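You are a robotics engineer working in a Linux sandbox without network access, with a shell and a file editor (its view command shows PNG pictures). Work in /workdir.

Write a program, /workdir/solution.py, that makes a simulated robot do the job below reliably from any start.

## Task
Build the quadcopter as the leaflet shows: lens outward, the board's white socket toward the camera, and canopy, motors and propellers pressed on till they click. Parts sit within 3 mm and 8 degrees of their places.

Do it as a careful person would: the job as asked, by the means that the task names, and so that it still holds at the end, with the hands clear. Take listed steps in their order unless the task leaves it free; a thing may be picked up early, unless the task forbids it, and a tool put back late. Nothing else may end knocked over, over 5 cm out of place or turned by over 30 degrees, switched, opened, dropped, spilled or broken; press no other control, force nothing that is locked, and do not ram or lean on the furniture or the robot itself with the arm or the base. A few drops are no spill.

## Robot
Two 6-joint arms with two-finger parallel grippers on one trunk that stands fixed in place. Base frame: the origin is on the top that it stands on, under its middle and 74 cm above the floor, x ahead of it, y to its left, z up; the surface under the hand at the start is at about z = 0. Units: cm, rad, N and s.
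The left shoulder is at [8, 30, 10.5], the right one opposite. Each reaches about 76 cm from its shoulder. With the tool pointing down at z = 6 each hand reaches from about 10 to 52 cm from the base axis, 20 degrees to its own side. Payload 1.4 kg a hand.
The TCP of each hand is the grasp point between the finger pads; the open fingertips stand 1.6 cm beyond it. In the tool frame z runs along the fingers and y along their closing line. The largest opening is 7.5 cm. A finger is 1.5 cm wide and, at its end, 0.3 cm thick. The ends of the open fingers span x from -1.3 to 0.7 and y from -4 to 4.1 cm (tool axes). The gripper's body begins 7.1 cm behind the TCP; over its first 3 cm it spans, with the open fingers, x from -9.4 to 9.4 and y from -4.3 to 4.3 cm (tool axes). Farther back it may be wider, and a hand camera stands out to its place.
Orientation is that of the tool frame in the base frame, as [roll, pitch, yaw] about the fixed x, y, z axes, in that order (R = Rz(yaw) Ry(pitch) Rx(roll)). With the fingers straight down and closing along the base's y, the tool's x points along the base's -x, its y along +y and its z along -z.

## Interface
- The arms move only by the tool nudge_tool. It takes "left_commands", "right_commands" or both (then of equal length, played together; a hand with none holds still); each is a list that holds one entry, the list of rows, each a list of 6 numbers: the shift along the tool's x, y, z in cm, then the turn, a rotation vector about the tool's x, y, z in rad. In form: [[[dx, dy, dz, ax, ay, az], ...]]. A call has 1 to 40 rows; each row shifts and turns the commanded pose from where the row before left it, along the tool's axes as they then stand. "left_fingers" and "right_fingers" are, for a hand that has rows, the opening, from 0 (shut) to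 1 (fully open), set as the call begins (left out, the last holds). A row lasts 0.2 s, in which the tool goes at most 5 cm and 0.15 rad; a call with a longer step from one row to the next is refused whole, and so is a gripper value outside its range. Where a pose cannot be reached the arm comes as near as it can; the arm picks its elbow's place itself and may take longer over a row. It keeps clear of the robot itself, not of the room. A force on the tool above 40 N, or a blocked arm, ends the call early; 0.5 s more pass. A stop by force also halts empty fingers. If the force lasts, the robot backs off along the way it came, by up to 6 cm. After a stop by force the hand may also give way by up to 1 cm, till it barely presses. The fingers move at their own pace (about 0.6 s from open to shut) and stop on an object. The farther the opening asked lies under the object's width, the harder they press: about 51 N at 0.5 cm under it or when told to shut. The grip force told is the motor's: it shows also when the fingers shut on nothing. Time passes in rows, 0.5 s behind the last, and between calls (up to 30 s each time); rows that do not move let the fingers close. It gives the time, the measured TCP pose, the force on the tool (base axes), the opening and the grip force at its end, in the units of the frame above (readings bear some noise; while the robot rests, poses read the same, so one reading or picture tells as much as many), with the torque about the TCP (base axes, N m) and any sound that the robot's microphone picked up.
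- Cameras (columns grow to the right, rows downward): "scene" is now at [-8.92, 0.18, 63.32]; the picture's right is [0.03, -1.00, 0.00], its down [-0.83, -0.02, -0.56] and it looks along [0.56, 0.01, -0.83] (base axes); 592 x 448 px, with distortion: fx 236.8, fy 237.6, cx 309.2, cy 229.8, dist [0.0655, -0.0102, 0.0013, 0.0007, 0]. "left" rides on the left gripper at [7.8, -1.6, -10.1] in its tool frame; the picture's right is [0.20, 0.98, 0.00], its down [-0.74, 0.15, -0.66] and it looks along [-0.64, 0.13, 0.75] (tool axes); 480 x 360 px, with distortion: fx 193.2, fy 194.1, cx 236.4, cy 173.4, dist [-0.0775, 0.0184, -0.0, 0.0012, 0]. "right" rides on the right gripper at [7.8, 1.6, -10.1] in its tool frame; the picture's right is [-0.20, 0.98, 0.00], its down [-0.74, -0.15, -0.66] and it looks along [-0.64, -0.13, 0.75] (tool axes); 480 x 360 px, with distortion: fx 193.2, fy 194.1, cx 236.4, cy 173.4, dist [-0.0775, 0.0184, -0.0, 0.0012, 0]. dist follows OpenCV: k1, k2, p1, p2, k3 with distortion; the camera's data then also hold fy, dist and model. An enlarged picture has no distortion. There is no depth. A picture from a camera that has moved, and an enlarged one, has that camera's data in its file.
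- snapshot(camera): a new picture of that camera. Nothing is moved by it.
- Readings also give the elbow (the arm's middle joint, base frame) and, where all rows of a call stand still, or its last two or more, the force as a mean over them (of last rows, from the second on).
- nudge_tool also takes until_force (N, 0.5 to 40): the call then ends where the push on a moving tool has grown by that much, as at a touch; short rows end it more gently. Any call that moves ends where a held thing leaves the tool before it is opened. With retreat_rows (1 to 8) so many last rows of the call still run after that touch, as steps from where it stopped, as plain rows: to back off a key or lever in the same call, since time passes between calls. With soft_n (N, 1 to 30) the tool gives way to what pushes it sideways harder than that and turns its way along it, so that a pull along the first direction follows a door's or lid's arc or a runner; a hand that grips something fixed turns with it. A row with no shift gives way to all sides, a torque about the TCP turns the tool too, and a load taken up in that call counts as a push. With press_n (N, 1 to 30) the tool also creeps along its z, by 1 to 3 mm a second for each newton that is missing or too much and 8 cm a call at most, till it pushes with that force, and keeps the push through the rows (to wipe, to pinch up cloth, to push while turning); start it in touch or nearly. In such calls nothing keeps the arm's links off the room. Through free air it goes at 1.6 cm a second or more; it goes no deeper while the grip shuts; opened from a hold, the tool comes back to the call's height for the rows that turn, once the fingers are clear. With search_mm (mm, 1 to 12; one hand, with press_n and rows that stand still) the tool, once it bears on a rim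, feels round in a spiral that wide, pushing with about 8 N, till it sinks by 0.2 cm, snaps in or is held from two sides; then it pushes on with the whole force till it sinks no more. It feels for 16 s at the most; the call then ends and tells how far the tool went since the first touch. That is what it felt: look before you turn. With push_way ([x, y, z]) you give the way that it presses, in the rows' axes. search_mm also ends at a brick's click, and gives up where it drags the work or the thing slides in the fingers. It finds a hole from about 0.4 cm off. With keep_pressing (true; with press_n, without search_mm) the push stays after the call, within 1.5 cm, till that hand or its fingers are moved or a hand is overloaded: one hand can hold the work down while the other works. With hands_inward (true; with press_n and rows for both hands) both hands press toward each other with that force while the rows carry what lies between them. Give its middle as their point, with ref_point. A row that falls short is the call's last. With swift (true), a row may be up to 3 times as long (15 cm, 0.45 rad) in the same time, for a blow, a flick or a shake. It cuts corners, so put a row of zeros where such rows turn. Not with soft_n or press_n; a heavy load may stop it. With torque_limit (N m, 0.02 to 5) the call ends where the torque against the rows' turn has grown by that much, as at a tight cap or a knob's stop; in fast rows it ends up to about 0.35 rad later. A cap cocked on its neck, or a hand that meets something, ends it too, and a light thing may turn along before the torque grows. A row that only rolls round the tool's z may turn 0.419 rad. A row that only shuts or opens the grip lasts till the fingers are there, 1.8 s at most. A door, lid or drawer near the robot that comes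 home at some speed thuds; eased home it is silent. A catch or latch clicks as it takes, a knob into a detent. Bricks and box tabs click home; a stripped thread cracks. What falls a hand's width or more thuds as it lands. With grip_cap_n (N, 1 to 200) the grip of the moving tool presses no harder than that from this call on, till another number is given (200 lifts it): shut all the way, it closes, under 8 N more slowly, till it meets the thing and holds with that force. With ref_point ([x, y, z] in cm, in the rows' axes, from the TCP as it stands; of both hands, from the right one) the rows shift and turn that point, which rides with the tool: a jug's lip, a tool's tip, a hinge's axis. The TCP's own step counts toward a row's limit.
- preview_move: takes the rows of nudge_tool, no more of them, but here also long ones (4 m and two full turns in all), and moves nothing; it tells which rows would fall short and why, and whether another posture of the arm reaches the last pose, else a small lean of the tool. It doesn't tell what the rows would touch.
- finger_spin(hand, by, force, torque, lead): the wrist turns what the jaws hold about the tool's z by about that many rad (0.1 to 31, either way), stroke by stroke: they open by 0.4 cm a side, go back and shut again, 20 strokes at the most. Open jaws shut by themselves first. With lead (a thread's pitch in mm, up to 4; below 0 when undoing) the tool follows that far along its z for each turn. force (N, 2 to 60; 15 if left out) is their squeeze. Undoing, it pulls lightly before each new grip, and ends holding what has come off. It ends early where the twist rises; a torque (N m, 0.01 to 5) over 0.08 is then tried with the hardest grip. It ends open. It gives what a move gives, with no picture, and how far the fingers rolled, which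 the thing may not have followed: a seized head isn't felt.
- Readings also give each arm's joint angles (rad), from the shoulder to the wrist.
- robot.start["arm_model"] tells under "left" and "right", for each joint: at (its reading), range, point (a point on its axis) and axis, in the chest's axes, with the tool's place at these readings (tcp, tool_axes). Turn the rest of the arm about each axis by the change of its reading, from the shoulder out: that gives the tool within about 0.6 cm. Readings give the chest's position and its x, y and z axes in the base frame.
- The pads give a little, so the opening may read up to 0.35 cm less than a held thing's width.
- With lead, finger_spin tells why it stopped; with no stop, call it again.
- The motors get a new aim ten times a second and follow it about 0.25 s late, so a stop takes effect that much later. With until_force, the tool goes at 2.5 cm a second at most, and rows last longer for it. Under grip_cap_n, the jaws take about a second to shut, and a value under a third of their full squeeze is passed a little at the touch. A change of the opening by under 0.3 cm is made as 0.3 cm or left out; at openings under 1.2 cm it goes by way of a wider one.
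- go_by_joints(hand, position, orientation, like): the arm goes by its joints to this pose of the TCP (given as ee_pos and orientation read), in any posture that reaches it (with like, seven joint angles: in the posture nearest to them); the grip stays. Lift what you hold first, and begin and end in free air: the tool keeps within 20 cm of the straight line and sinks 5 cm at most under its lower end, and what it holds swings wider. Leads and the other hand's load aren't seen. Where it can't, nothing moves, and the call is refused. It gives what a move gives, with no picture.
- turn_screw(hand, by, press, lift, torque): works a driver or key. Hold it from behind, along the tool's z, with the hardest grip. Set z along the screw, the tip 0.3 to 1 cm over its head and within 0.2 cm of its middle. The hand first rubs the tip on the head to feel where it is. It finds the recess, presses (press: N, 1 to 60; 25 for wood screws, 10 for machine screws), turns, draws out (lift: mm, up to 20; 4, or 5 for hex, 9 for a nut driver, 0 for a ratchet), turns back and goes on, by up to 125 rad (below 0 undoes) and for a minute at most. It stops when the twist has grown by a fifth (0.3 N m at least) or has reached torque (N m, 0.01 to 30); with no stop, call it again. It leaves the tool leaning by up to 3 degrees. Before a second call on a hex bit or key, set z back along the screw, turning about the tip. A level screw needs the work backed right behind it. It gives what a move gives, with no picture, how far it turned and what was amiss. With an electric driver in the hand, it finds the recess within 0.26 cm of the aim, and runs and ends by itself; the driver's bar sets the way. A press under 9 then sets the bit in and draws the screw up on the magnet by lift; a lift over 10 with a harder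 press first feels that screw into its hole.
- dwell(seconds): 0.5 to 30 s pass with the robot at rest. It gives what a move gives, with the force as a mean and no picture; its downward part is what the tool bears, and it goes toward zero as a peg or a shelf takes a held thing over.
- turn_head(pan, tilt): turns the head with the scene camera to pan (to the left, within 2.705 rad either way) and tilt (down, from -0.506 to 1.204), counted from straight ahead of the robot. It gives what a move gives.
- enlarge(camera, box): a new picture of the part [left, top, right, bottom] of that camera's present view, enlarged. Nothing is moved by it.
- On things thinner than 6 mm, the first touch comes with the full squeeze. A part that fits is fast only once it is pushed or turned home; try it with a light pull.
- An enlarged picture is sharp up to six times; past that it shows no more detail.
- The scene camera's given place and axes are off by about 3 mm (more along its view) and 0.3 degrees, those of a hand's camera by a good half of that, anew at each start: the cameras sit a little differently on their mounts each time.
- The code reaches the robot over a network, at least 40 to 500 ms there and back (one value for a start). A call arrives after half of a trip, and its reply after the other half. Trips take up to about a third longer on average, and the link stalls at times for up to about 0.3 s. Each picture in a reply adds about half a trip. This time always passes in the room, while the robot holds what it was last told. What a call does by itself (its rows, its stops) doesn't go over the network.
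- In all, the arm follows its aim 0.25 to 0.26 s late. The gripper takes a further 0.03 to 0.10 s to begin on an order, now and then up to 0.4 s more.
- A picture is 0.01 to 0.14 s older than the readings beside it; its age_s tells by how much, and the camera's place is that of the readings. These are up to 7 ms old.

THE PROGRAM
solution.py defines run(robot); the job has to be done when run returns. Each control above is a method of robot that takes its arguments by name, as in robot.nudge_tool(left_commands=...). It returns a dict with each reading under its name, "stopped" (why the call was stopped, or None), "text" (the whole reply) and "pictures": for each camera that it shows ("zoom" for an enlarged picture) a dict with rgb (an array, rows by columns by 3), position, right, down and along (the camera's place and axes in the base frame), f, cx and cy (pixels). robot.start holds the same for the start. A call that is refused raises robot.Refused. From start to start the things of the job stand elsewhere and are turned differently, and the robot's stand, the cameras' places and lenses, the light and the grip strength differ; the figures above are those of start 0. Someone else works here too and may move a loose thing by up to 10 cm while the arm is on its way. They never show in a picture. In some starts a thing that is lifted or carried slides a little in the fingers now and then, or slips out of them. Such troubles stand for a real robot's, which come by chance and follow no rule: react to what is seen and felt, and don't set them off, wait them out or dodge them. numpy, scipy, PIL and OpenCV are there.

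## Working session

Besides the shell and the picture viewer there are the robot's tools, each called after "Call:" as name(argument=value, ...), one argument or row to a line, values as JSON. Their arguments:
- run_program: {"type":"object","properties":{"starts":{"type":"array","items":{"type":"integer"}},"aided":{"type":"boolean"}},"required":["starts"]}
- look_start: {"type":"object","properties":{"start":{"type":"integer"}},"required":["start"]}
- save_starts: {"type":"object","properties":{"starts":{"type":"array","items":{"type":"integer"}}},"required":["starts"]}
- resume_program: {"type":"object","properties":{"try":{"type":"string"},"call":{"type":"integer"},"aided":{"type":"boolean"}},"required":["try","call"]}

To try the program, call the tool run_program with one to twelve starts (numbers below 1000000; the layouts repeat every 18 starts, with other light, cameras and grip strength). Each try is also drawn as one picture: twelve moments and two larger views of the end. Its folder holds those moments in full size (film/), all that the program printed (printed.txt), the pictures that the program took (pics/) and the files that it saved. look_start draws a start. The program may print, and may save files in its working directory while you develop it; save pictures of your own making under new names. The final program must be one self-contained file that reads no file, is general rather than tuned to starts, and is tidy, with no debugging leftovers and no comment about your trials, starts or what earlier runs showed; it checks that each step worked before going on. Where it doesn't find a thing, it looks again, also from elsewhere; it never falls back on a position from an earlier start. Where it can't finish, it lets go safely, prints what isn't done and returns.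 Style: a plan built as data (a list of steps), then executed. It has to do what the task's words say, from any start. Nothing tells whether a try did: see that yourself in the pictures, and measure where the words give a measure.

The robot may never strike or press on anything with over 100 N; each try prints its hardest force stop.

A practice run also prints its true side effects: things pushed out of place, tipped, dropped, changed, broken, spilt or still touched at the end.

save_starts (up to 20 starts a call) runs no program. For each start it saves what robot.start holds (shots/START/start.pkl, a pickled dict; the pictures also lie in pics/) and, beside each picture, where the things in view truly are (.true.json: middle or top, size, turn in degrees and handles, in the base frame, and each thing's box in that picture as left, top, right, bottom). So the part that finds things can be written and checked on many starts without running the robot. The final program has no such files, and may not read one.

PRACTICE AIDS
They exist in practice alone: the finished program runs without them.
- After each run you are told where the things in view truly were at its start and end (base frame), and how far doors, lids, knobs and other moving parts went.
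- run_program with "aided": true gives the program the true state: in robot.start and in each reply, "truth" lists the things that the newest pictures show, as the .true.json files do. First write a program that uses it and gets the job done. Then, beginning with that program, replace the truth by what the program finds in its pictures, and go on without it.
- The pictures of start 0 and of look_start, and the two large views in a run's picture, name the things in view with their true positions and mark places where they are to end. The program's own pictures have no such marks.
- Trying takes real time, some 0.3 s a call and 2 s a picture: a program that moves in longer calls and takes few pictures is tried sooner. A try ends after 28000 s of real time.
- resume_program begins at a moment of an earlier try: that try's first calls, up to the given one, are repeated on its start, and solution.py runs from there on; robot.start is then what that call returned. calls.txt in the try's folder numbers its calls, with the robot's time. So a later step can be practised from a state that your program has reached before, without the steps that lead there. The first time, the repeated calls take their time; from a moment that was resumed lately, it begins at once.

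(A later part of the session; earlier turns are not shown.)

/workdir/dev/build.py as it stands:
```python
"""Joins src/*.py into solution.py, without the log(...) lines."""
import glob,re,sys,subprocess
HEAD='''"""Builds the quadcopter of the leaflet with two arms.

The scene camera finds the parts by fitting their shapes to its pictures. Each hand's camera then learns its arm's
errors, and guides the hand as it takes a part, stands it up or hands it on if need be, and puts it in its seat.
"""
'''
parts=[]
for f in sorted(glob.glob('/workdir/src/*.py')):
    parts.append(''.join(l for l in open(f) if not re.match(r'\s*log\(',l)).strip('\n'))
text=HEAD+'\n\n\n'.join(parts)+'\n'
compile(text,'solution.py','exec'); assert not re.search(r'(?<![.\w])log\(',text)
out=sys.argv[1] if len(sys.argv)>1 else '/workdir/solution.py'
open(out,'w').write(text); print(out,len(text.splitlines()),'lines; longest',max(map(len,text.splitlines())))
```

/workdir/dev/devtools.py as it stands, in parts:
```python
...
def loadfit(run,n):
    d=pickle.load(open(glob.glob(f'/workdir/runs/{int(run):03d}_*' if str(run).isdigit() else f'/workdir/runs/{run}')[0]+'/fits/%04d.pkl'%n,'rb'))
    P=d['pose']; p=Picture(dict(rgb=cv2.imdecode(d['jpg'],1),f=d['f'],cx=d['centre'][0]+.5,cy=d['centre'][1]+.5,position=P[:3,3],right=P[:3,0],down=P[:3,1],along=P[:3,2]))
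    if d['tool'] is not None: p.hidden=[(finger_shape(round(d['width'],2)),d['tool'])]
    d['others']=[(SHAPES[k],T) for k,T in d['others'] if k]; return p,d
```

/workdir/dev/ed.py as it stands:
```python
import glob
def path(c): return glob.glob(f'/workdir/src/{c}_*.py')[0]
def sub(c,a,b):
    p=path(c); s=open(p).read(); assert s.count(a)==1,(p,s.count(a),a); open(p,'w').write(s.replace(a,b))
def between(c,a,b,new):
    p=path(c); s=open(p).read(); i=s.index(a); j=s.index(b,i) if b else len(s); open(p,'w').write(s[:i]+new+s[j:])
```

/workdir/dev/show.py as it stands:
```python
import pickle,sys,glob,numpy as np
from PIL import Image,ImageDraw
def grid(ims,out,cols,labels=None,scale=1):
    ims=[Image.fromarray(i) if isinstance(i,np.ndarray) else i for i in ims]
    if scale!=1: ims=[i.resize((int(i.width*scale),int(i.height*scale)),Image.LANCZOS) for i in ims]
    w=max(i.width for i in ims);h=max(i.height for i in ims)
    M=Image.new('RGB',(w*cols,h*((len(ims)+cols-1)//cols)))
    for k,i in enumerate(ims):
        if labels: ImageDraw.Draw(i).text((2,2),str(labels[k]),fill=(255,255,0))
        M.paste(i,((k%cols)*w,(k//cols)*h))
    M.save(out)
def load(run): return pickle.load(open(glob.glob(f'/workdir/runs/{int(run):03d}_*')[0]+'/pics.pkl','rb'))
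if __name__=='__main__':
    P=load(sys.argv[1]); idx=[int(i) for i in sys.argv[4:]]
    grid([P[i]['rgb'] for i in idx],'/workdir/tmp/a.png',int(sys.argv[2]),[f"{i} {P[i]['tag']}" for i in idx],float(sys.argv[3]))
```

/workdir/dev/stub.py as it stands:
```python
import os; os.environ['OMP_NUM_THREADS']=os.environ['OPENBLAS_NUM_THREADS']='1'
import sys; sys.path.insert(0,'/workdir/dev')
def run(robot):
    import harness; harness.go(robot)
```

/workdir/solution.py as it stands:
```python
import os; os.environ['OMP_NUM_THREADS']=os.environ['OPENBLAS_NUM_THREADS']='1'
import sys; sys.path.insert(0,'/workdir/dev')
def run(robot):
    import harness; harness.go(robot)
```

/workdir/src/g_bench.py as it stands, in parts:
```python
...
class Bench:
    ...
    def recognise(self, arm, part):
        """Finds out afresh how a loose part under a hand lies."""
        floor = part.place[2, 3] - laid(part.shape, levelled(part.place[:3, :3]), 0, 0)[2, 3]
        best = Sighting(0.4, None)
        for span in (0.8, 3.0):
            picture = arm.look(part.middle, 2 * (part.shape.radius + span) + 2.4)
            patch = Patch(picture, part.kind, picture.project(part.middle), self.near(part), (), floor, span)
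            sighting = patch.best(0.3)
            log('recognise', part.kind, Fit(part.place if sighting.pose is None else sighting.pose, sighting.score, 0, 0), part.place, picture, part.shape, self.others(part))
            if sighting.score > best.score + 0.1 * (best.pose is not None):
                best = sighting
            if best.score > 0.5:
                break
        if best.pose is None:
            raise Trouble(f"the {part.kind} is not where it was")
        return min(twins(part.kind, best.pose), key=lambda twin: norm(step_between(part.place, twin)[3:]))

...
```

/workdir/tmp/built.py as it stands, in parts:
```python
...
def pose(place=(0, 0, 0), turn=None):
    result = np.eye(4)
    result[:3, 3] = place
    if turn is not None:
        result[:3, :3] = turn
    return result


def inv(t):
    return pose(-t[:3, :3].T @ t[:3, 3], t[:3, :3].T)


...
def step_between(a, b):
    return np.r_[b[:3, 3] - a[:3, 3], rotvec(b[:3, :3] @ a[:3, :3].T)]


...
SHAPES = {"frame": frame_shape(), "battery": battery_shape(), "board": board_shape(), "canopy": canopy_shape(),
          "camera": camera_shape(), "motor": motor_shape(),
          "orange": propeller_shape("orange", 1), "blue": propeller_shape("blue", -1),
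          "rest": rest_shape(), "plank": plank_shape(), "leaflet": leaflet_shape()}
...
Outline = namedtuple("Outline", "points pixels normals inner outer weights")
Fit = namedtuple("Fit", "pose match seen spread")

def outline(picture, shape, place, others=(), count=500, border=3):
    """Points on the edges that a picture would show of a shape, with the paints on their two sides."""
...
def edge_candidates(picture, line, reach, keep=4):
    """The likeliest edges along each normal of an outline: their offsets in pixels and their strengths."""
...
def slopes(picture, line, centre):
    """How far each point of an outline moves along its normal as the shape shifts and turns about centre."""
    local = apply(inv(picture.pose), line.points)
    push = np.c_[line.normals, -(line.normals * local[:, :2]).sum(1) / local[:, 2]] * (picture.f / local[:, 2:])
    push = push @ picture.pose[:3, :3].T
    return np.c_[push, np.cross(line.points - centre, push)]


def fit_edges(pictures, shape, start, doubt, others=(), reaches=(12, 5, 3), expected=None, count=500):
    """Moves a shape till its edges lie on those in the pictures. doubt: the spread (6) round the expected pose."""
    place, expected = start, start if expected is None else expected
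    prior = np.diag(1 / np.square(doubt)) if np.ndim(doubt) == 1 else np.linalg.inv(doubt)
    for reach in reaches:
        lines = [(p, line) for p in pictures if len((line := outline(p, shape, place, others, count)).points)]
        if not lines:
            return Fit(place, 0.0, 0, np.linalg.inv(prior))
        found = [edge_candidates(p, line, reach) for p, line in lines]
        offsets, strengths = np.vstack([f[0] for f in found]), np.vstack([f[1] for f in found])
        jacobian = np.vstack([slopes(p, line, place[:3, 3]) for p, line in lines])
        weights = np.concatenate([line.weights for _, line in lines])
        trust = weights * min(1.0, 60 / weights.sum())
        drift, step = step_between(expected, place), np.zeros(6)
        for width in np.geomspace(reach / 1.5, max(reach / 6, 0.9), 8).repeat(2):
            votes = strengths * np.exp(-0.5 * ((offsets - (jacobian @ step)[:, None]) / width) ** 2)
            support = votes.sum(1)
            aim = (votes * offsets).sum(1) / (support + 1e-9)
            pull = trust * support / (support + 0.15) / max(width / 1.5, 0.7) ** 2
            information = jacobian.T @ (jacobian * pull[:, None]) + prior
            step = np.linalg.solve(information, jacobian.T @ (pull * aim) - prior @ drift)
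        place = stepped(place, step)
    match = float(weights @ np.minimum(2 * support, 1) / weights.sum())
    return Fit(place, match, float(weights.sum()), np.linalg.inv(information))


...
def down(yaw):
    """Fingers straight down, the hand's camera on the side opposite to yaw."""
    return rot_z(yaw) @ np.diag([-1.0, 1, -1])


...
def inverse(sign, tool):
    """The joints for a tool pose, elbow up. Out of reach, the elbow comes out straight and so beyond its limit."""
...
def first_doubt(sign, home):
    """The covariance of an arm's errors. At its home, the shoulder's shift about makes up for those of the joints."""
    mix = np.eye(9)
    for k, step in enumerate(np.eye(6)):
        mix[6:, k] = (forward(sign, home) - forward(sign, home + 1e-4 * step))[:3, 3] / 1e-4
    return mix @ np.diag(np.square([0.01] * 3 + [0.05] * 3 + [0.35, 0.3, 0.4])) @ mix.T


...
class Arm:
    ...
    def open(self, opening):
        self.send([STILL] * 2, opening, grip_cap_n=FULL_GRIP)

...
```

```bash
cd /workdir; cat > tmp/e.py <<'X'
import sys,re,glob; sys.path.insert(0,'/workdir/dev')
from ed import *
sub('c','"pose match seen spread"','"pose match seen"')
between('c','def fit_edges(','        trust = weights','''def fit_edges(picture, shape, start, doubt, others=(), reaches=(12, 5, 3), expected=None):
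    """Moves a shape till its edges lie on those in the picture. doubt: the spread (6) round the expected pose."""
    place, expected = start, start if expected is None else expected
    prior = np.diag(1 / np.square(doubt)) if np.ndim(doubt) == 1 else np.linalg.inv(doubt)
    for reach in reaches:
        line = outline(picture, shape, place, others)
        if not len(line.points):
            return Fit(place, 0.0, 0)
        offsets, strengths = edge_candidates(picture, line, reach)
        jacobian, weights = slopes(picture, line, place[:3, 3]), line.weights
''')
sub('c','float(weights.sum()), np.linalg.inv(information))','float(weights.sum()))')
sub('g','sighting.score, 0, 0)','sighting.score, 0)')
for f in glob.glob('/workdir/src/*.py'):
    s=open(f).read(); open(f,'w').write(re.sub(r'fit_edges\(\[([\w.]+)\],',r'fit_edges(\1,',s))
X
python3 tmp/e.py; python3 dev/build.py tmp/built.py; grep -n -A1 "fit_edges(" tmp/built.py | cut -c1-140
python3 - <<'X'
import sys; sys.path.insert(0,'/workdir/dev')
from devtools import *
p,d=loadfit('039_start98',143); f=fit_edges(p,SHAPES['frame'],d['before'],np.array([0.3,0.3,0.1,0.004,0.004,0.03]),d['others'],(12,6,3)); print(f.match,f.seen,step_between(d['fit'],f.pose))
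q=inverse(1,pose((39.8,29.8,13.2),down(0))); print(np.sqrt(np.diag(first_doubt(1,q))))
X
cp dev/stub.py solution.py
```

```text
tmp/built.py 1997 lines; longest 120
486:def fit_edges(picture, shape, start, doubt, others=(), reaches=(12, 5, 3), expected=None):
487-    """Moves a shape till its edges lie on those in the picture. doubt: the spread (6) round the expected pose."""
--
1208:    return fit_edges(picture, SHAPES["leaflet"], start, doubt, (), (14, 7, 4)).pose
1209-
--
1215:    fit = fit_edges(picture, SHAPES["rest"], start, np.array([0.3, 0.3, 0.01, 0.001, 0.001, 0.05]),
1216-                    [(SHAPES["board"], raised(start, height))], (5, 3))
--
1319:                fit = fit_edges(self.picture, self.shape, start, doubt, others, (reach, max(reach // 2, 3), 3))
1320-                bonus = bore_bonus(self.picture, fit.pose) if self.kind in PROPELLERS else 0
--
1513:        fit = fit_edges(wide, shape, start, doubt, others, (18, 9, 4), thing.place)
1514-        if fit.match < 0.55 or fit.seen < 30:
--
1544:        fit = fit_edges(picture, thing.shape, thing.place, doubt, others, reaches)
1545-        if fit.match < 0.4 or fit.seen < 12:
--
1553:        fit = fit_edges(picture, thing.shape, start, doubt, others, (10, 5, 3), thing.place)
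1554-        if fit.match < 0.25:
--
1565:        fit = fit_edges(picture, shape, arm.tool, np.array([0.2] * 3 + [0.003] * 3))
1566-        if fit.match > 0.3:
--
1631:        fit = fit_edges(picture, part.shape, part.place, doubt, others, (12, 6, 3))
1632-        if search:
--
1637:                other = fit_edges(picture, part.shape, start, doubt * 4, others, (18, 9, 4, 3), part.place)
1638-                fit = other if other.match * min(other.seen / seen, 1) > fit.match + 0.03 + 0.15 * abs(swing) else fit
0.8830296467993938 25.4 [-0.043  0.032  0.037  0.    -0.001 -0.   ]
[0.01  0.01  0.01  0.05  0.05  0.05  1.27  0.972 0.594]
```

```bash
cd /workdir; python3 dev/build.py; cp solution.py tmp/built_040.py
```

```text
/workdir/solution.py 1997 lines; longest 120
```

Call:
run_program(
  starts=[102,103,104,105,106,107,108,109,110,111,112,113],
)

```text
start 102: the program ran to its end; ended at 701 s after 617 calls; force stops 0; side effects: none; picture: runs/040_start102/film.png
truly, at the start (base frame, cm): quadcopter frame middle [24.6, -3.2, 2.0], turned 97.0 degrees; flight battery middle [39.7, 27.2, 0.8], turned -6.0 degrees; flight board middle [33.9, 10.0, 1.9], turned -89.0 degrees; flight camera middle [23.8, 21.9, 1.2], turned 98.0 degrees; quadcopter motor middle [38.8, 16.8, 0.9], turned 175.0 degrees; quadcopter motor middle [32.5, 29.2, 0.9], turned -155.0 degrees; quadcopter motor middle [31.2, 22.3, 0.9], turned -36.0 degrees; quadcopter motor middle [31.4, 17.1, 0.9], turned -80.0 degrees; orange propeller middle [33.8, -36.0, 1.5], turned 13.0 degrees; blue propeller middle [18.7, -19.2, 0.6], turned 114.0 degrees; orange propeller middle [43.7, -7.5, 0.6], turned -28.0 degrees; blue propeller middle [45.2, 1.4, 0.6], turned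 160.0 degrees; white canopy middle [53.4, -28.8, 1.3], turned 86.0 degrees; propeller board middle [33.0, -24.9, 0.8], turned -96.0 degrees; board rest middle [33.9, 10.0, 0.7], turned -89.0 degrees; quadcopter leaflet middle [62.2, 0.8, 13.3], turned -90.0 degrees
truly, at the end (base frame, cm): quadcopter frame middle [24.8, -3.1, 2.0], turned 96.0 degrees; flight battery middle [24.8, -3.0, 2.4], turned -84.0 degrees; flight board middle [24.8, -3.0, 4.1], turned 96.0 degrees; flight camera middle [30.0, -2.5, 2.8], turned 96.0 degrees; quadcopter motor middle [30.3, 3.7, 3.1], turned -34.0 degrees; quadcopter motor middle [19.3, -9.9, 3.1], turned 65.0 degrees; quadcopter motor middle [18.0, 2.4, 3.1], turned -160.0 degrees; quadcopter motor middle [31.6, -8.6, 3.1], turned 90.0 degrees; orange propeller middle [18.0, 2.4, 4.4], turned 96.0 degrees; blue propeller middle [19.3, -9.9, 4.4], turned 96.0 degrees; orange propeller middle [31.6, -8.6, 4.4], turned 96.0 degrees; blue propeller middle [30.3, 3.7, 4.4], turned 96.0 degrees; white canopy middle [24.8, -3.1, 4.5], turned 97.0 degrees; propeller board middle [33.0, -24.9, 0.8], turned -96.0 degrees; board rest middle [33.9, 10.0, 0.7], turned -89.0 degrees
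The quadcopter is built.

start 103: the program ran to its end; ended at 1008 s after 667 calls; force stops 0; side effects: none; picture: runs/040_start103/film.png
truly, at the start (base frame, cm): quadcopter frame middle [33.0, 14.2, 2.0], turned -93.0 degrees; flight battery middle [20.9, 36.8, 0.8], turned -150.0 degrees; flight board middle [37.4, 32.6, 1.9], turned -99.0 degrees; flight camera middle [47.5, 11.1, 1.2], turned -43.0 degrees; quadcopter motor middle [12.5, 11.1, 0.9], turned 112.0 degrees; quadcopter motor middle [18.5, 26.1, 0.9], turned 120.0 degrees; quadcopter motor middle [45.1, 27.7, 0.9], turned 116.0 degrees; quadcopter motor middle [47.4, 0.0, 0.9], turned 4.0 degrees; orange propeller middle [31.8, -12.6, 1.5], turned -69.0 degrees; blue propeller middle [24.8, -16.0, 0.6], turned -3.0 degrees; orange propeller middle [21.0, 1.5, 0.6], turned 73.0 degrees; blue propeller middle [51.9, -18.8, 0.6], turned 78.0 degrees; white canopy middle [44.5, -7.7, 1.3], turned -99.0 degrees; board rest middle [37.4, 32.6, 0.7], turned -99.0 degrees; propeller board middle [32.7, -11.6, 0.8], turned -84.0 degrees; quadcopter leaflet middle [61.4, 12.4, 13.3], turned -90.0 degrees
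truly, at the end (base frame, cm): quadcopter frame middle [33.1, 14.4, 2.0], turned -93.0 degrees; flight battery middle [33.0, 14.3, 2.4], turned -92.0 degrees; flight board middle [33.1, 14.4, 4.1], turned -93.0 degrees; flight camera middle [27.9, 14.6, 2.8], turned -93.0 degrees; quadcopter motor middle [26.6, 8.5, 3.1], turned -52.0 degrees; quadcopter motor middle [27.2, 20.8, 3.1], turned 83.0 degrees; quadcopter motor middle [39.6, 20.3, 3.1], turned -96.0 degrees; quadcopter motor middle [39.0, 7.9, 3.1], turned 20.0 degrees; orange propeller middle [39.0, 7.9, 4.4], turned -93.0 degrees; blue propeller middle [26.6, 8.5, 4.4], turned 87.0 degrees; orange propeller middle [27.2, 20.8, 4.4], turned -93.0 degrees; blue propeller middle [39.6, 20.3, 4.4], turned -92.0 degrees; white canopy middle [33.1, 14.4, 4.5], turned -3.0 degrees; board rest middle [37.4, 32.6, 0.7], turned -99.0 degrees; propeller board middle [32.7, -11.6, 0.8], turned -84.0 degrees
The quadcopter is built.

start 104: the program ran to its end; ended at 765 s after 572 calls; force stops 0; side effects: none; picture: runs/040_start104/film.png
truly, at the start (base frame, cm): quadcopter frame middle [36.7, -7.7, 2.0], turned -102.0 degrees; flight battery middle [11.6, -8.7, 0.8], turned -58.0 degrees; flight board middle [38.5, 9.8, 1.9], turned -80.0 degrees; flight camera middle [10.8, 16.4, 1.2], turned 64.0 degrees; quadcopter motor middle [45.2, 14.7, 0.9], turned -110.0 degrees; quadcopter motor middle [22.5, -1.6, 0.9], turned -114.0 degrees; quadcopter motor middle [16.0, 5.2, 0.9], turned 73.0 degrees; quadcopter motor middle [20.7, -6.6, 0.9], turned -101.0 degrees; orange propeller middle [47.6, -45.6, 0.6], turned -16.0 degrees; blue propeller middle [21.1, -33.2, 0.6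], turned -68.0 degrees; orange propeller middle [43.9, -36.0, 0.6], turned 58.0 degrees; blue propeller middle [16.9, -20.3, 0.6], turned 42.0 degrees; white canopy middle [45.0, -23.9, 1.3], turned -73.0 degrees; propeller board middle [34.8, -34.5, 0.8], turned -90.0 degrees; board rest middle [38.5, 9.8, 0.7], turned -80.0 degrees; quadcopter leaflet middle [62.0, -7.2, 13.3], turned -89.0 degrees
truly, at the end (base frame, cm): quadcopter frame middle [36.8, -7.7, 2.0], turned -101.0 degrees; flight battery middle [36.8, -7.7, 2.4], turned -101.0 degrees; flight board middle [36.8, -7.6, 4.1], turned -101.0 degrees; flight camera middle [31.8, -6.6, 2.8], turned -101.0 degrees; quadcopter motor middle [41.7, -15.0, 3.1], turned 176.0 degrees; quadcopter motor middle [31.9, -0.4, 3.1], turned 41.0 degrees; quadcopter motor middle [44.1, -2.8, 3.1], turned -41.0 degrees; quadcopter motor middle [29.5, -12.5, 3.1], turned -172.0 degrees; orange propeller middle [41.7, -15.0, 4.4], turned 79.0 degrees; blue propeller middle [44.1, -2.8, 4.4], turned 79.0 degrees; orange propeller middle [31.9, -0.4, 4.4], turned 79.0 degrees; blue propeller middle [29.5, -12.5, 4.4], turned -100.0 degrees; white canopy middle [36.8, -7.7, 4.5], turned -11.0 degrees; propeller board middle [34.8, -34.5, 0.8], turned -90.0 degrees; board rest middle [38.5, 9.8, 0.7], turned -80.0 degrees; scrap tray middle [18.8, 56.5, 1.1], turned -90.0 degrees
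The quadcopter is built.

start 105: the program ran to its end; ended at 1207 s after 748 calls; force stops 0; side effects: none; picture: runs/040_start105/film.png
truly, at the start (base frame, cm): quadcopter frame middle [38.7, 7.7, 2.0], turned 81.0 degrees; flight battery middle [36.9, 35.3, 0.8], turned 96.0 degrees; flight board middle [39.7, 25.6, 1.9], turned -116.0 degrees; flight camera middle [22.2, 1.0, 1.2], turned -150.0 degrees; quadcopter motor middle [47.9, 37.2, 0.9], turned 30.0 degrees; quadcopter motor middle [14.8, 29.5, 0.9], turned 35.0 degrees; quadcopter motor middle [27.6, 11.8, 0.9], turned 98.0 degrees; quadcopter motor middle [12.9, 12.3, 0.9], turned -164.0 degrees; orange propeller middle [21.1, 16.0, 0.6], turned 104.0 degrees; blue propeller middle [26.3, -9.6, 0.6], turned 0.0 degrees; orange propeller middle [22.1, -30.2, 0.6], turned -6.0 degrees; blue propeller middle [15.5, 5.3, 0.6], turned 0.0 degrees; white canopy middle [51.7, -19.3, 1.3], turned 131.0 degrees; board rest middle [39.7, 25.6, 0.7], turned -116.0 degrees; propeller board middle [34.8, -14.5, 0.8], turned -90.0 degrees; quadcopter leaflet middle [60.3, 11.1, 13.3], turned -89.0 degrees
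truly, at the end (base frame, cm): quadcopter frame middle [39.3, 7.1, 2.0], turned 81.0 degrees; flight battery middle [39.3, 7.1, 2.4], turned 81.0 degrees; flight board middle [39.3, 7.1, 4.1], turned 81.0 degrees; flight camera middle [44.4, 6.3, 2.8], turned 81.0 degrees; quadcopter motor middle [46.4, 12.3, 3.1], turned 30.0 degrees; quadcopter motor middle [32.2, 2.0, 3.1], turned -54.0 degrees; quadcopter motor middle [44.4, 0.0, 3.1], turned 50.0 degrees; quadcopter motor middle [34.2, 14.3, 3.1], turned 72.0 degrees; orange propeller middle [44.4, 0.0, 4.4], turned 80.0 degrees; blue propeller middle [46.4, 12.3, 4.4], turned -98.0 degrees; orange propeller middle [34.2, 14.3, 4.4], turned -99.0 degrees; blue propeller middle [32.2, 2.0, 4.4], turned -99.0 degrees; white canopy middle [39.3, 7.1, 4.5], turned -99.0 degrees; board rest middle [39.7, 25.6, 0.7], turned -116.0 degrees; propeller board middle [34.8, -14.5, 0.8], turned -90.0 degrees
canopy over the board: the canopy does not go in
The quadcopter is built.

start 106: the program ran to its end; ended at 852 s after 647 calls; force stops 0; side effects: none; picture: runs/040_start106/film.png
truly, at the start (base frame, cm): quadcopter frame middle [17.5, 4.9, 2.0], turned -170.0 degrees; flight battery middle [44.1, 3.3, 0.8], turned -7.0 degrees; flight board middle [32.0, 20.3, 1.9], turned -88.0 degrees; flight camera middle [46.2, 20.9, 1.2], turned -28.0 degrees; quadcopter motor middle [18.5, 21.4, 0.9], turned -83.0 degrees; quadcopter motor middle [13.9, 22.4, 0.9], turned 47.0 degrees; quadcopter motor middle [43.6, 26.8, 0.9], turned 119.0 degrees; quadcopter motor middle [32.6, -1.5, 0.9], turned 14.0 degrees; orange propeller middle [44.5, -21.4, 0.6], turned 122.0 degrees; blue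 propeller middle [19.4, -15.6, 0.6], turned 23.0 degrees; orange propeller middle [24.3, -36.5, 0.6], turned 35.0 degrees; blue propeller middle [47.5, -36.3, 0.6], turned 54.0 degrees; white canopy middle [39.8, -5.7, 1.3], turned 74.0 degrees; propeller board middle [34.8, -24.5, 0.8], turned -90.0 degrees; board rest middle [32.0, 20.3, 0.7], turned -88.0 degrees; quadcopter leaflet middle [60.2, 4.1, 13.3], turned -92.0 degrees
truly, at the end (base frame, cm): quadcopter frame middle [17.5, 5.0, 2.0], turned -170.0 degrees; flight battery middle [17.5, 5.0, 2.4], turned -170.0 degrees; flight board middle [17.5, 5.0, 4.1], turned -170.0 degrees; flight camera middle [16.7, 10.1, 2.8], turned -170.0 degrees; quadcopter motor middle [22.6, 12.1, 3.1], turned -76.0 degrees; quadcopter motor middle [10.4, 10.0, 3.1], turned -91.0 degrees; quadcopter motor middle [24.7, -0.1, 3.1], turned 137.0 degrees; quadcopter motor middle [12.5, -2.2, 3.1], turned -98.0 degrees; orange propeller middle [22.6, 12.1, 4.4], turned -171.0 degrees; blue propeller middle [10.4, 10.0, 4.4], turned 10.0 degrees; orange propeller middle [12.5, -2.2, 4.4], turned -170.0 degrees; blue propeller middle [24.7, -0.1, 4.4], turned 10.0 degrees; white canopy middle [17.5, 5.0, 4.5], turned 9.0 degrees; propeller board middle [34.8, -24.5, 0.8], turned -90.0 degrees; board rest middle [32.0, 20.3, 0.7], turned -88.0 degrees
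The quadcopter is built.

start 107: the program ran to its end; ended at 777 s after 690 calls; force stops 0; side effects: none; picture: runs/040_start107/film.png
truly, at the start (base frame, cm): quadcopter frame middle [30.3, 10.0, 2.0], turned -90.0 degrees; flight battery middle [34.4, 22.2, 0.8], turned -79.0 degrees; flight board middle [37.4, 31.7, 1.9], turned -77.0 degrees; flight camera middle [44.0, 24.6, 1.2], turned 45.0 degrees; quadcopter motor middle [20.2, -0.6, 0.9], turned -74.0 degrees; quadcopter motor middle [24.7, 22.7, 0.9], turned -41.0 degrees; quadcopter motor middle [46.1, 7.8, 0.9], turned 178.0 degrees; quadcopter motor middle [33.1, 41.4, 0.9], turned 164.0 degrees; orange propeller middle [36.8, -4.0, 1.3], turned -68.0 degrees; blue propeller middle [38.7, -24.9, 1.5], turned 111.0 degrees; orange propeller middle [11.8, -15.8, 0.6], turned -1.0 degrees; blue propeller middle [17.7, -7.1, 0.6], turned -23.0 degrees; white canopy middle [46.0, -11.1, 1.3], turned -31.0 degrees; board rest middle [37.4, 31.7, 0.7], turned -77.0 degrees; propeller board middle [35.1, -15.6, 0.8], turned -91.0 degrees; quadcopter leaflet middle [62.0, 9.2, 13.3], turned -89.0 degrees
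truly, at the end (base frame, cm): quadcopter frame middle [30.5, 10.0, 2.0], turned -89.0 degrees; flight battery middle [30.5, 10.0, 2.4], turned -89.0 degrees; flight board middle [30.5, 10.0, 4.1], turned -89.0 degrees; flight camera middle [25.3, 9.9, 2.8], turned -89.0 degrees; quadcopter motor middle [24.4, 3.7, 3.1], turned 129.0 degrees; quadcopter motor middle [24.2, 16.1, 3.1], turned 88.0 degrees; quadcopter motor middle [36.8, 3.9, 3.1], turned -1.0 degrees; quadcopter motor middle [36.6, 16.3, 3.1], turned 105.0 degrees; orange propeller middle [24.2, 16.1, 4.4], turned -89.0 degrees; blue propeller middle [36.6, 16.3, 4.4], turned -88.0 degrees; orange propeller middle [36.8, 3.9, 4.4], turned -91.0 degrees; blue propeller middle [24.4, 3.7, 4.4], turned -89.0 degrees; white canopy middle [30.5, 10.0, 4.5], turned 0.0 degrees; board rest middle [37.4, 31.7, 0.7], turned -77.0 degrees; propeller board middle [35.1, -15.6, 0.8], turned -91.0 degrees
The quadcopter is built.

start 108: the program ran to its end; ended at 719 s after 721 calls; force stops 0; side effects: none; picture: runs/040_start108/film.png
truly, at the start (base frame, cm): quadcopter frame middle [31.3, 10.9, 2.0], turned -85.0 degrees; flight battery middle [20.2, 25.4, 0.8], turned 55.0 degrees; flight board middle [30.6, 27.8, 1.9], turned -68.0 degrees; quadcopter motor middle [17.7, 3.0, 0.9], turned -11.0 degrees; quadcopter motor middle [38.2, 44.3, 0.9], turned -13.0 degrees; quadcopter motor middle [42.3, 33.1, 0.9], turned -11.0 degrees; quadcopter motor middle [16.8, 17.7, 0.9], turned 158.0 degrees; orange propeller middle [29.3, -3.1, 0.6], turned -118.0 degrees; blue propeller middle [14.1, -6.6, 0.6], turned -10.0 degrees; orange propeller middle [44.9, 2.2, 0.6],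 turned 130.0 degrees; blue propeller middle [33.7, -29.1, 1.5], turned -109.0 degrees; white canopy middle [46.5, 13.1, 1.3], turned -85.0 degrees; board rest middle [30.6, 27.8, 0.7], turned -68.0 degrees; propeller board middle [33.0, -19.6, 0.8], turned -120.0 degrees; quadcopter leaflet middle [61.8, 6.7, 13.3], turned -89.0 degrees
truly, at the end (base frame, cm): quadcopter frame middle [31.3, 11.2, 2.0], turned -85.0 degrees; flight battery middle [31.3, 11.2, 2.4], turned -86.0 degrees; flight board middle [31.3, 11.2, 4.1], turned -86.0 degrees; flight camera middle [26.1, 10.7, 2.8], turned -85.0 degrees; quadcopter motor middle [25.6, 4.5, 3.1], turned -109.0 degrees; quadcopter motor middle [36.9, 17.9, 3.1], turned -64.0 degrees; quadcopter motor middle [38.0, 5.5, 3.1], turned 140.0 degrees; quadcopter motor middle [24.6, 16.9, 3.1], turned 106.0 degrees; orange propeller middle [24.6, 16.9, 4.4], turned -85.0 degrees; blue propeller middle [25.6, 4.5, 4.4], turned -85.0 degrees; orange propeller middle [38.0, 5.5, 4.4], turned 95.0 degrees; blue propeller middle [36.9, 17.9, 4.4], turned -85.0 degrees; white canopy middle [31.3, 11.2, 4.5], turned -85.0 degrees; board rest middle [30.6, 27.8, 0.7], turned -68.0 degrees; propeller board middle [33.0, -19.6, 0.8], turned -120.0 degrees
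battery into its tray: the battery does not sit right
front left motor: the right arm was stopped: stopped in row 2 (right hand): the held thing left the tool; the commanded pose is now the measured one
rear left motor: the left arm was stopped: stopped in row 15 (left hand): the held thing left the tool; the commanded pose is now the measured one
The quadcopter is built.

start 109: the program ran to its end; ended at 719 s after 613 calls; force stops 0; side effects: none; picture: runs/040_start109/film.png
truly, at the start (base frame, cm): quadcopter frame middle [22.8, 7.4, 2.0], turned -81.0 degrees; flight battery middle [31.4, 34.0, 0.8], turned 176.0 degrees; flight board middle [36.0, 24.3, 1.9], turned -122.0 degrees; flight camera middle [23.3, 33.1, 1.2], turned 50.0 degrees; quadcopter motor middle [38.2, 15.3, 0.9], turned -116.0 degrees; quadcopter motor middle [44.7, 46.0, 0.9], turned 5.0 degrees; quadcopter motor middle [34.6, 9.6, 0.9], turned 155.0 degrees; quadcopter motor middle [46.6, 17.0, 0.9], turned 178.0 degrees; orange propeller middle [42.4, -29.5, 0.6], turned 14.0 degrees; blue propeller middle [17.6, -15.4, 0.6], turned -137.0 degrees; orange propeller middle [40.9, 4.0, 0.6], turned -96.0 degrees; blue propeller middle [34.0, -13.8, 1.5], turned 95.0 degrees; white canopy middle [46.1, -1.6, 1.3], turned -90.0 degrees; board rest middle [36.0, 24.3, 0.7], turned -122.0 degrees; propeller board middle [34.8, -14.5, 0.8], turned -90.0 degrees; quadcopter leaflet middle [60.9, 10.0, 13.3], turned -90.0 degrees
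truly, at the end (base frame, cm): quadcopter frame middle [23.0, 7.3, 2.0], turned -82.0 degrees; flight battery middle [23.0, 7.4, 2.4], turned 98.0 degrees; flight board middle [22.9, 7.3, 4.1], turned -82.0 degrees; flight camera middle [17.8, 6.6, 2.8], turned -82.0 degrees; quadcopter motor middle [17.7, 0.3, 3.1], turned -56.0 degrees; quadcopter motor middle [28.2, 14.4, 3.1], turned -49.0 degrees; quadcopter motor middle [15.9, 12.6, 3.1], turned 180.0 degrees; quadcopter motor middle [30.0, 2.1, 3.1], turned 129.0 degrees; orange propeller middle [30.0, 2.1, 4.4], turned 98.0 degrees; blue propeller middle [17.7, 0.3, 4.4], turned 99.0 degrees; orange propeller middle [15.9, 12.6, 4.4], turned -82.0 degrees; blue propeller middle [28.2, 14.4, 4.4], turned 99.0 degrees; white canopy middle [23.0, 7.3, 4.5], turned -82.0 degrees; board rest middle [36.0, 24.3, 0.7], turned -122.0 degrees; propeller board middle [34.8, -14.5, 0.8], turned -90.0 degrees
The quadcopter is built.

start 110: the program ran to its end; ended at 704 s after 648 calls; force stops 0; side effects: none; picture: runs/040_start110/film.png
truly, at the start (base frame, cm): quadcopter frame middle [17.4, -2.9, 2.0], turned 89.0 degrees; flight battery middle [13.3, 10.2, 0.8], turned -75.0 degrees; flight board middle [38.9, 20.5, 1.9], turned -106.0 degrees; flight camera middle [32.4, 16.5, 1.2], turned 5.0 degrees; quadcopter motor middle [40.4, -2.6, 0.9], turned -32.0 degrees; quadcopter motor middle [31.6, 8.1, 0.9], turned -39.0 degrees; quadcopter motor middle [32.0, 29.3, 0.9], turned -79.0 degrees; quadcopter motor middle [27.4, 14.7, 0.9], turned 151.0 degrees; orange propeller middle [13.9, -20.5, 0.6], turned 4.0 degrees; blue propeller middle [27.9, -21.7, 1.5], turned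 -114.0 degrees; orange propeller middle [38.7, -10.5, 0.6], turned -173.0 degrees; blue propeller middle [21.7, -18.3, 0.6], turned -89.0 degrees; white canopy middle [43.6, -27.7, 1.3], turned -166.0 degrees; board rest middle [38.9, 20.5, 0.7], turned -106.0 degrees; propeller board middle [30.8, -25.6, 0.8], turned -88.0 degrees; quadcopter leaflet middle [56.4, 0.8, 13.3], turned -91.0 degrees
truly, at the end (base frame, cm): quadcopter frame middle [17.5, -2.9, 2.0], turned 86.0 degrees; flight battery middle [17.5, -2.9, 2.4], turned -94.0 degrees; flight board middle [17.5, -2.8, 4.1], turned 86.0 degrees; flight camera middle [22.6, -3.1, 2.8], turned 87.0 degrees; quadcopter motor middle [23.3, -9.4, 3.1], turned -142.0 degrees; quadcopter motor middle [24.0, 2.9, 3.1], turned 75.0 degrees; quadcopter motor middle [10.9, -8.7, 3.1], turned 152.0 degrees; quadcopter motor middle [11.7, 3.7, 3.1], turned 62.0 degrees; orange propeller middle [23.3, -9.4, 4.4], turned 88.0 degrees; blue propeller middle [10.9, -8.7, 4.4], turned -93.0 degrees; orange propeller middle [11.7, 3.7, 4.4], turned -94.0 degrees; blue propeller middle [24.0, 2.9, 4.4], turned 86.0 degrees; white canopy middle [17.5, -2.9, 4.5], turned -93.0 degrees; propeller board middle [30.8, -25.6, 0.8], turned -88.0 degrees; board rest middle [38.9, 20.5, 0.7], turned -106.0 degrees
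battery into its tray: the battery is not where it was
The quadcopter is built.

start 111: the program ran to its end; ended at 670 s after 666 calls; force stops 0; side effects: none; picture: runs/040_start111/film.png
truly, at the start (base frame, cm): quadcopter frame middle [21.6, 15.6, 2.0], turned 55.0 degrees; flight battery middle [45.3, 37.5, 0.8], turned 36.0 degrees; flight board middle [45.5, 27.4, 1.9], turned -94.0 degrees; flight camera middle [37.8, 26.4, 1.2], turned -112.0 degrees; quadcopter motor middle [38.7, 38.4, 0.9], turned -59.0 degrees; quadcopter motor middle [37.1, 5.1, 0.9], turned -2.0 degrees; quadcopter motor middle [47.7, 21.2, 0.9], turned -126.0 degrees; quadcopter motor middle [34.4, 31.4, 0.9], turned -52.0 degrees; orange propeller middle [40.7, 0.2, 1.5], turned 4.0 degrees; blue propeller middle [24.8, -25.6, 0.6], turned 18.0 degrees; orange propeller middle [39.0, 18.5, 0.6], turned 25.0 degrees; blue propeller middle [41.7, -6.6, 1.5], turned 166.0 degrees; white canopy middle [43.6, 9.5, 1.3], turned -104.0 degrees; board rest middle [45.5, 27.4, 0.7], turned -94.0 degrees; propeller board middle [41.9, -9.3, 0.8], turned -82.0 degrees; quadcopter leaflet middle [62.1, 11.8, 13.3], turned -90.0 degrees
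truly, at the end (base frame, cm): quadcopter frame middle [21.7, 15.3, 2.0], turned 55.0 degrees; flight battery middle [21.7, 15.3, 2.4], turned 54.0 degrees; flight board middle [21.8, 15.2, 4.1], turned 55.0 degrees; flight camera middle [26.0, 12.3, 2.8], turned 55.0 degrees; quadcopter motor middle [20.2, 23.9, 3.1], turned 99.0 degrees; quadcopter motor middle [23.2, 6.6, 3.1], turned -114.0 degrees; quadcopter motor middle [13.1, 13.7, 3.1], turned -84.0 degrees; quadcopter motor middle [30.4, 16.8, 3.1], turned -164.0 degrees; orange propeller middle [23.2, 6.6, 4.4], turned 55.0 degrees; blue propeller middle [13.1, 13.7, 4.4], turned 55.0 degrees; orange propeller middle [20.2, 23.9, 4.4], turned 55.0 degrees; blue propeller middle [30.4, 16.8, 4.4], turned 55.0 degrees; white canopy middle [21.7, 15.3, 4.5], turned -125.0 degrees; board rest middle [45.5, 27.4, 0.7], turned -94.0 degrees; propeller board middle [41.9, -9.3, 0.8], turned -82.0 degrees
front left propeller: the blue is not where it was
The quadcopter is built.

start 112: the program ran to its end; ended at 647 s after 584 calls; force stops 0; side effects: none; picture: runs/040_start112/film.png
truly, at the start (base frame, cm): quadcopter frame middle [18.0, -9.3, 2.0], turned 98.0 degrees; flight battery middle [40.2, 20.0, 0.8], turned -148.0 degrees; flight board middle [37.7, 8.6, 1.9], turned -61.0 degrees; flight camera middle [28.3, 4.4, 1.2], turned -114.0 degrees; quadcopter motor middle [11.0, 2.6, 0.9], turned -41.0 degrees; quadcopter motor middle [45.1, 10.7, 0.9], turned -150.0 degrees; quadcopter motor middle [21.8, 5.9, 0.9], turned 174.0 degrees; quadcopter motor middle [35.3, -0.2, 0.9], turned 175.0 degrees; blue propeller middle [44.5, -15.4, 0.6], turned 122.0 degrees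; orange propeller middle [31.9, -13.0, 0.6], turned -85.0 degrees; blue propeller middle [49.8, -43.1, 0.6], turned -14.0 degrees; white canopy middle [40.7, -29.2, 1.3], turned -64.0 degrees; propeller board middle [23.1, -34.1, 0.8], turned -64.0 degrees; board rest middle [37.7, 8.6, 0.7], turned -61.0 degrees; quadcopter leaflet middle [60.9, -10.0, 13.3], turned -90.0 degrees; scrap tray middle [18.8, 56.5, 1.1], turned -90.0 degrees
truly, at the end (base frame, cm): quadcopter frame middle [18.0, -9.5, 2.0], turned 98.0 degrees; flight battery middle [18.0, -9.5, 2.4], turned -82.0 degrees; flight board middle [18.1, -9.4, 4.1], turned 98.0 degrees; flight camera middle [23.2, -8.7, 2.8], turned 98.0 degrees; quadcopter motor middle [11.0, -4.1, 3.1], turned -14.0 degrees; quadcopter motor middle [12.7, -16.4, 3.1], turned -129.0 degrees; quadcopter motor middle [23.3, -2.5, 3.1], turned -45.0 degrees; quadcopter motor middle [25.0, -14.8, 3.1], turned -71.0 degrees; orange propeller middle [11.0, -4.1, 4.4], turned 97.0 degrees; blue propeller middle [23.3, -2.5, 4.4], turned 98.0 degrees; orange propeller middle [25.0, -14.8, 4.4], turned -83.0 degrees; blue propeller middle [12.7, -16.4, 4.4], turned 97.0 degrees; white canopy middle [18.0, -9.5, 4.5], turned -82.0 degrees; propeller board middle [23.1, -34.1, 0.8], turned -64.0 degrees; board rest middle [37.7, 8.6, 0.7], turned -61.0 degrees; scrap tray middle [18.8, 56.5, 1.1], turned -90.0 degrees
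The quadcopter is built.

start 113: the program ran to its end; ended at 611 s after 590 calls; force stops 0; side effects: none; picture: runs/040_start113/film.png
truly, at the start (base frame, cm): quadcopter frame middle [27.8, 1.4, 2.0], turned 99.0 degrees; flight battery middle [43.3, 25.0, 0.8], turned -83.0 degrees; flight board middle [44.4, 16.3, 1.9], turned -97.0 degrees; flight camera middle [44.9, 7.9, 1.2], turned 23.0 degrees; quadcopter motor middle [41.7, -7.0, 0.9], turned 3.0 degrees; quadcopter motor middle [51.4, 34.0, 0.9], turned 148.0 degrees; quadcopter motor middle [23.0, 14.4, 0.9], turned -145.0 degrees; quadcopter motor middle [31.7, 20.4, 0.9], turned 2.0 degrees; orange propeller middle [39.1, 1.3, 0.6], turned 89.0 degrees; blue propeller middle [20.2, -13.7, 0.6], turned -178.0 degrees; orange propeller middle [41.3, -18.1, 1.5], turned 105.0 degrees; blue propeller middle [16.2, -21.3, 0.6], turned -41.0 degrees; white canopy middle [45.7, 0.4, 1.3], turned 71.0 degrees; propeller board middle [40.7, -26.5, 0.8], turned -75.0 degrees; board rest middle [44.4, 16.3, 0.7], turned -97.0 degrees; quadcopter leaflet middle [60.9, 0.0, 13.3], turned -90.0 degrees
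truly, at the end (base frame, cm): quadcopter frame middle [28.0, 1.4, 2.0], turned 100.0 degrees; flight battery middle [28.1, 1.4, 2.4], turned -80.0 degrees; flight board middle [28.1, 1.4, 4.1], turned 100.0 degrees; flight camera middle [33.1, 2.3, 2.8], turned 100.0 degrees; quadcopter motor middle [35.2, -3.6, 3.1], turned 0.0 degrees; quadcopter motor middle [23.0, -5.8, 3.1], turned 53.0 degrees; quadcopter motor middle [33.1, 8.6, 3.1], turned -164.0 degrees; quadcopter motor middle [20.8, 6.5, 3.1], turned 63.0 degrees; orange propeller middle [35.2, -3.6, 4.4], turned 100.0 degrees; blue propeller middle [33.1, 8.6, 4.4], turned 100.0 degrees; orange propeller middle [20.8, 6.5, 4.4], turned 100.0 degrees; blue propeller middle [23.0, -5.8, 4.4], turned 100.0 degrees; white canopy middle [28.0, 1.4, 4.5], turned 10.0 degrees; propeller board middle [40.7, -26.5, 0.8], turned -75.0 degrees; board rest middle [44.4, 16.3, 0.7], turned -97.0 degrees
The quadcopter is built.
```

View /workdir/runs/040_start108/film.png

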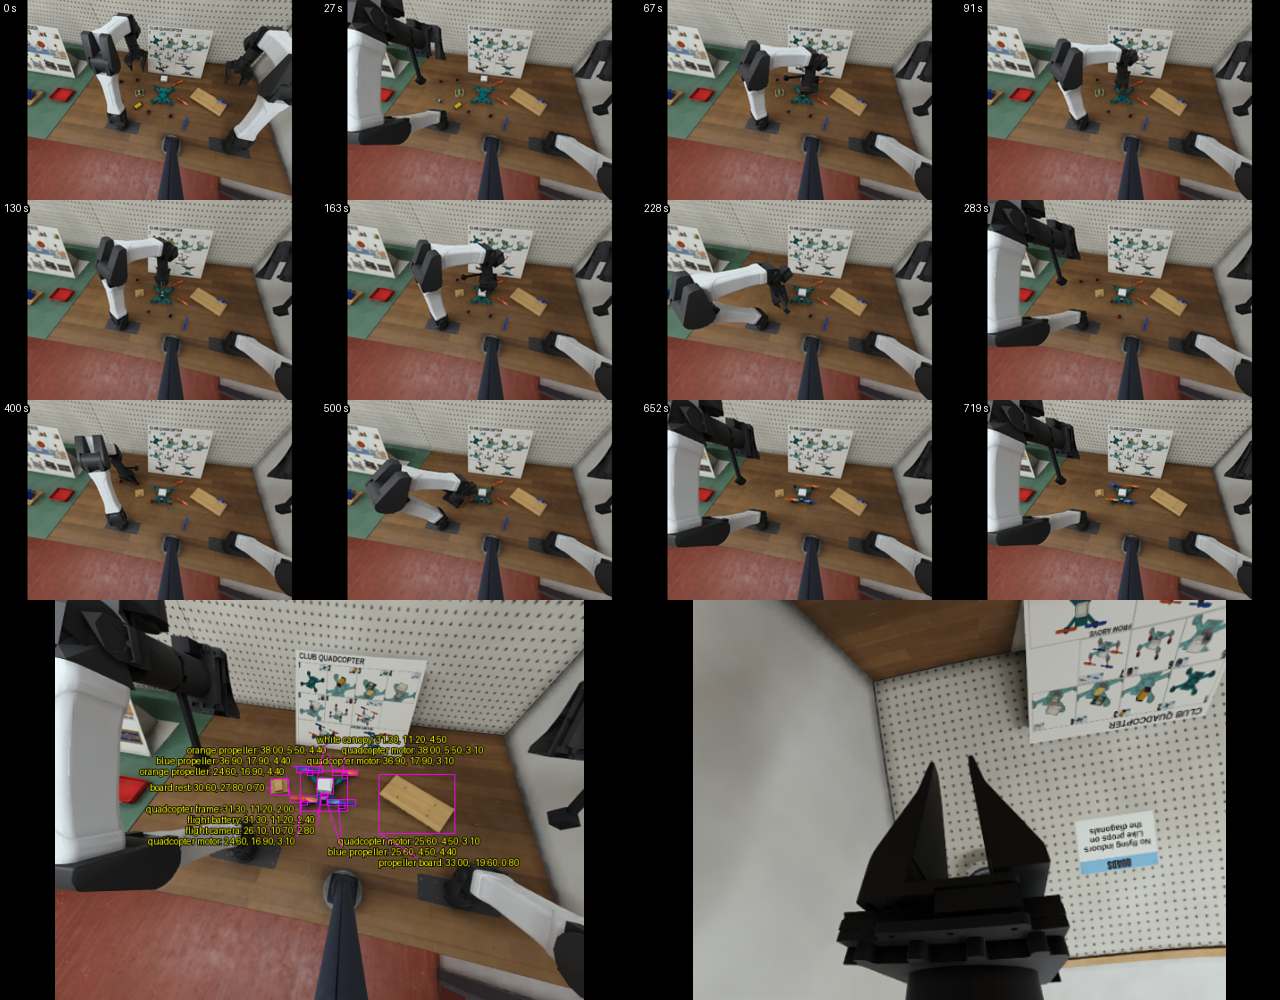

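```bash
cd /workdir; ls runs/040_start105 runs/040_start105/pics | head -20; sed -n 150,175p runs/040_start105/calls.txt | cut -c1-200; ls runs/040_start105/pics | wc -l
```

```text
runs/040_start105:
calls.txt
film
film.png
pics
printed.txt
solution.py

runs/040_start105/pics:
000_left.json
000_left.png
000_right.json
000_right.png
000_scene.json
000_scene.png
006_zoom.json
006_zoom.png
007_zoom.json
007_zoom.png
008_zoom.json
150 227.2 s enlarge
151 230.1 s nudge_tool
152 230.7 s enlarge
153 233.6 s nudge_tool
154 234.1 s enlarge
155 237.0 s nudge_tool
156 238.2 s nudge_tool
157 238.8 s enlarge
158 241.6 s nudge_tool
159 242.9 s nudge_tool
160 244.1 s nudge_tool
161 244.7 s enlarge
162 247.1 s nudge_tool
163 247.6 s enlarge
164 248.5 s enlarge
165 249.4 s enlarge
166 250.1 s enlarge
167 251.8 s enlarge
168 252.5 s enlarge
169 253.3 s enlarge
170 254.2 s enlarge
171 255.0 s enlarge
172 255.7 s enlarge
173 256.5 s enlarge
174 257.2 s enlarge
175 259.3 s preview_move
530
```

```bash
cd /workdir; sed -n 108,150p runs/040_start105/calls.txt | awk '{printf "%s:%s ", $1, substr($4,1,3)}'; echo; ls runs/040_start105/pics | grep png | sed -n 60,125p | tr '\n' ' '; cat runs/040_start105/pics/100_zoom.json | head -c 900
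```

```text
108:nud 109:enl 110:nud 111:enl 112:nud 113:enl 114:nud 115:enl 116:nud 117:nud 118:enl 119:pre 120:nud 121:enl 122:enl 123:nud 124:enl 125:nud 126:enl 127:nud 128:nud 129:enl 130:nud 131:enl 132:nud 133:nud 134:enl 135:nud 136:enl 137:nud 138:nud 139:enl 140:nud 141:enl 142:nud 143:enl 144:nud 145:nud 146:enl 147:nud 148:enl 149:nud 150:enl 
173_zoom.png 176_zoom.png 178_zoom.png 181_zoom.png 183_zoom.png 185_zoom.png 188_zoom.png 193_zoom.png 195_zoom.png 196_zoom.png 197_zoom.png 198_zoom.png 199_zoom.png 201_zoom.png 202_zoom.png 203_zoom.png 204_zoom.png 205_zoom.png 206_zoom.png 207_zoom.png 218_zoom.png 219_zoom.png 220_zoom.png 221_zoom.png 223_zoom.png 224_zoom.png 225_zoom.png 226_zoom.png 233_zoom.png 235_zoom.png 237_zoom.png 240_zoom.png 243_zoom.png 244_zoom.png 247_zoom.png 249_zoom.png 251_zoom.png 253_zoom.png 258_zoom.png 267_zoom.png 268_zoom.png 274_zoom.png 276_zoom.png 278_zoom.png 282_zoom.png 285_zoom.png 290_zoom.png 297_zoom.png 299_zoom.png 301_zoom.png 304_zoom.png 308_zoom.png 309_zoom.png 311_zoom.png 313_zoom.png 316_zoom.png 319_zoom.png 321_zoom.png 327_zoom.png 331_zoom.png 332_zoom.png 339_zoom.png 341_zoom.png 343_zoom.png 346_zoom.png 349_zoom.png cat: runs/040_start105/pics/100_zoom.json: No such file or directory
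```

```bash
cd /workdir; cat > dev/sc.py <<'X'
import sys,glob; sys.path.insert(0,'/workdir/dev')
from show import grid
from PIL import Image
# usage: sc.py RUN START cols scale callnums
d=f'/workdir/runs/{int(sys.argv[1]):03d}_start{sys.argv[2]}'
calls=[l.split()[0] for l in open(d+'/calls.txt') if 'enlarge' in l]
files=sorted(glob.glob(d+'/pics/*_zoom.png'),key=lambda f:int(f.split('/')[-1].split('_')[0])); print(len(calls),len(files))
m=dict(zip(calls,files))
grid([Image.open(m[i]).convert('RGB') for i in sys.argv[5:]],'/workdir/tmp/a.png',int(sys.argv[3]),sys.argv[5:],float(sys.argv[4]))
X
python3 dev/sc.py 40 105 4 0.7 115 122 124 126 129 131 134 136 139 146 154 161
```

```text
262 262
```

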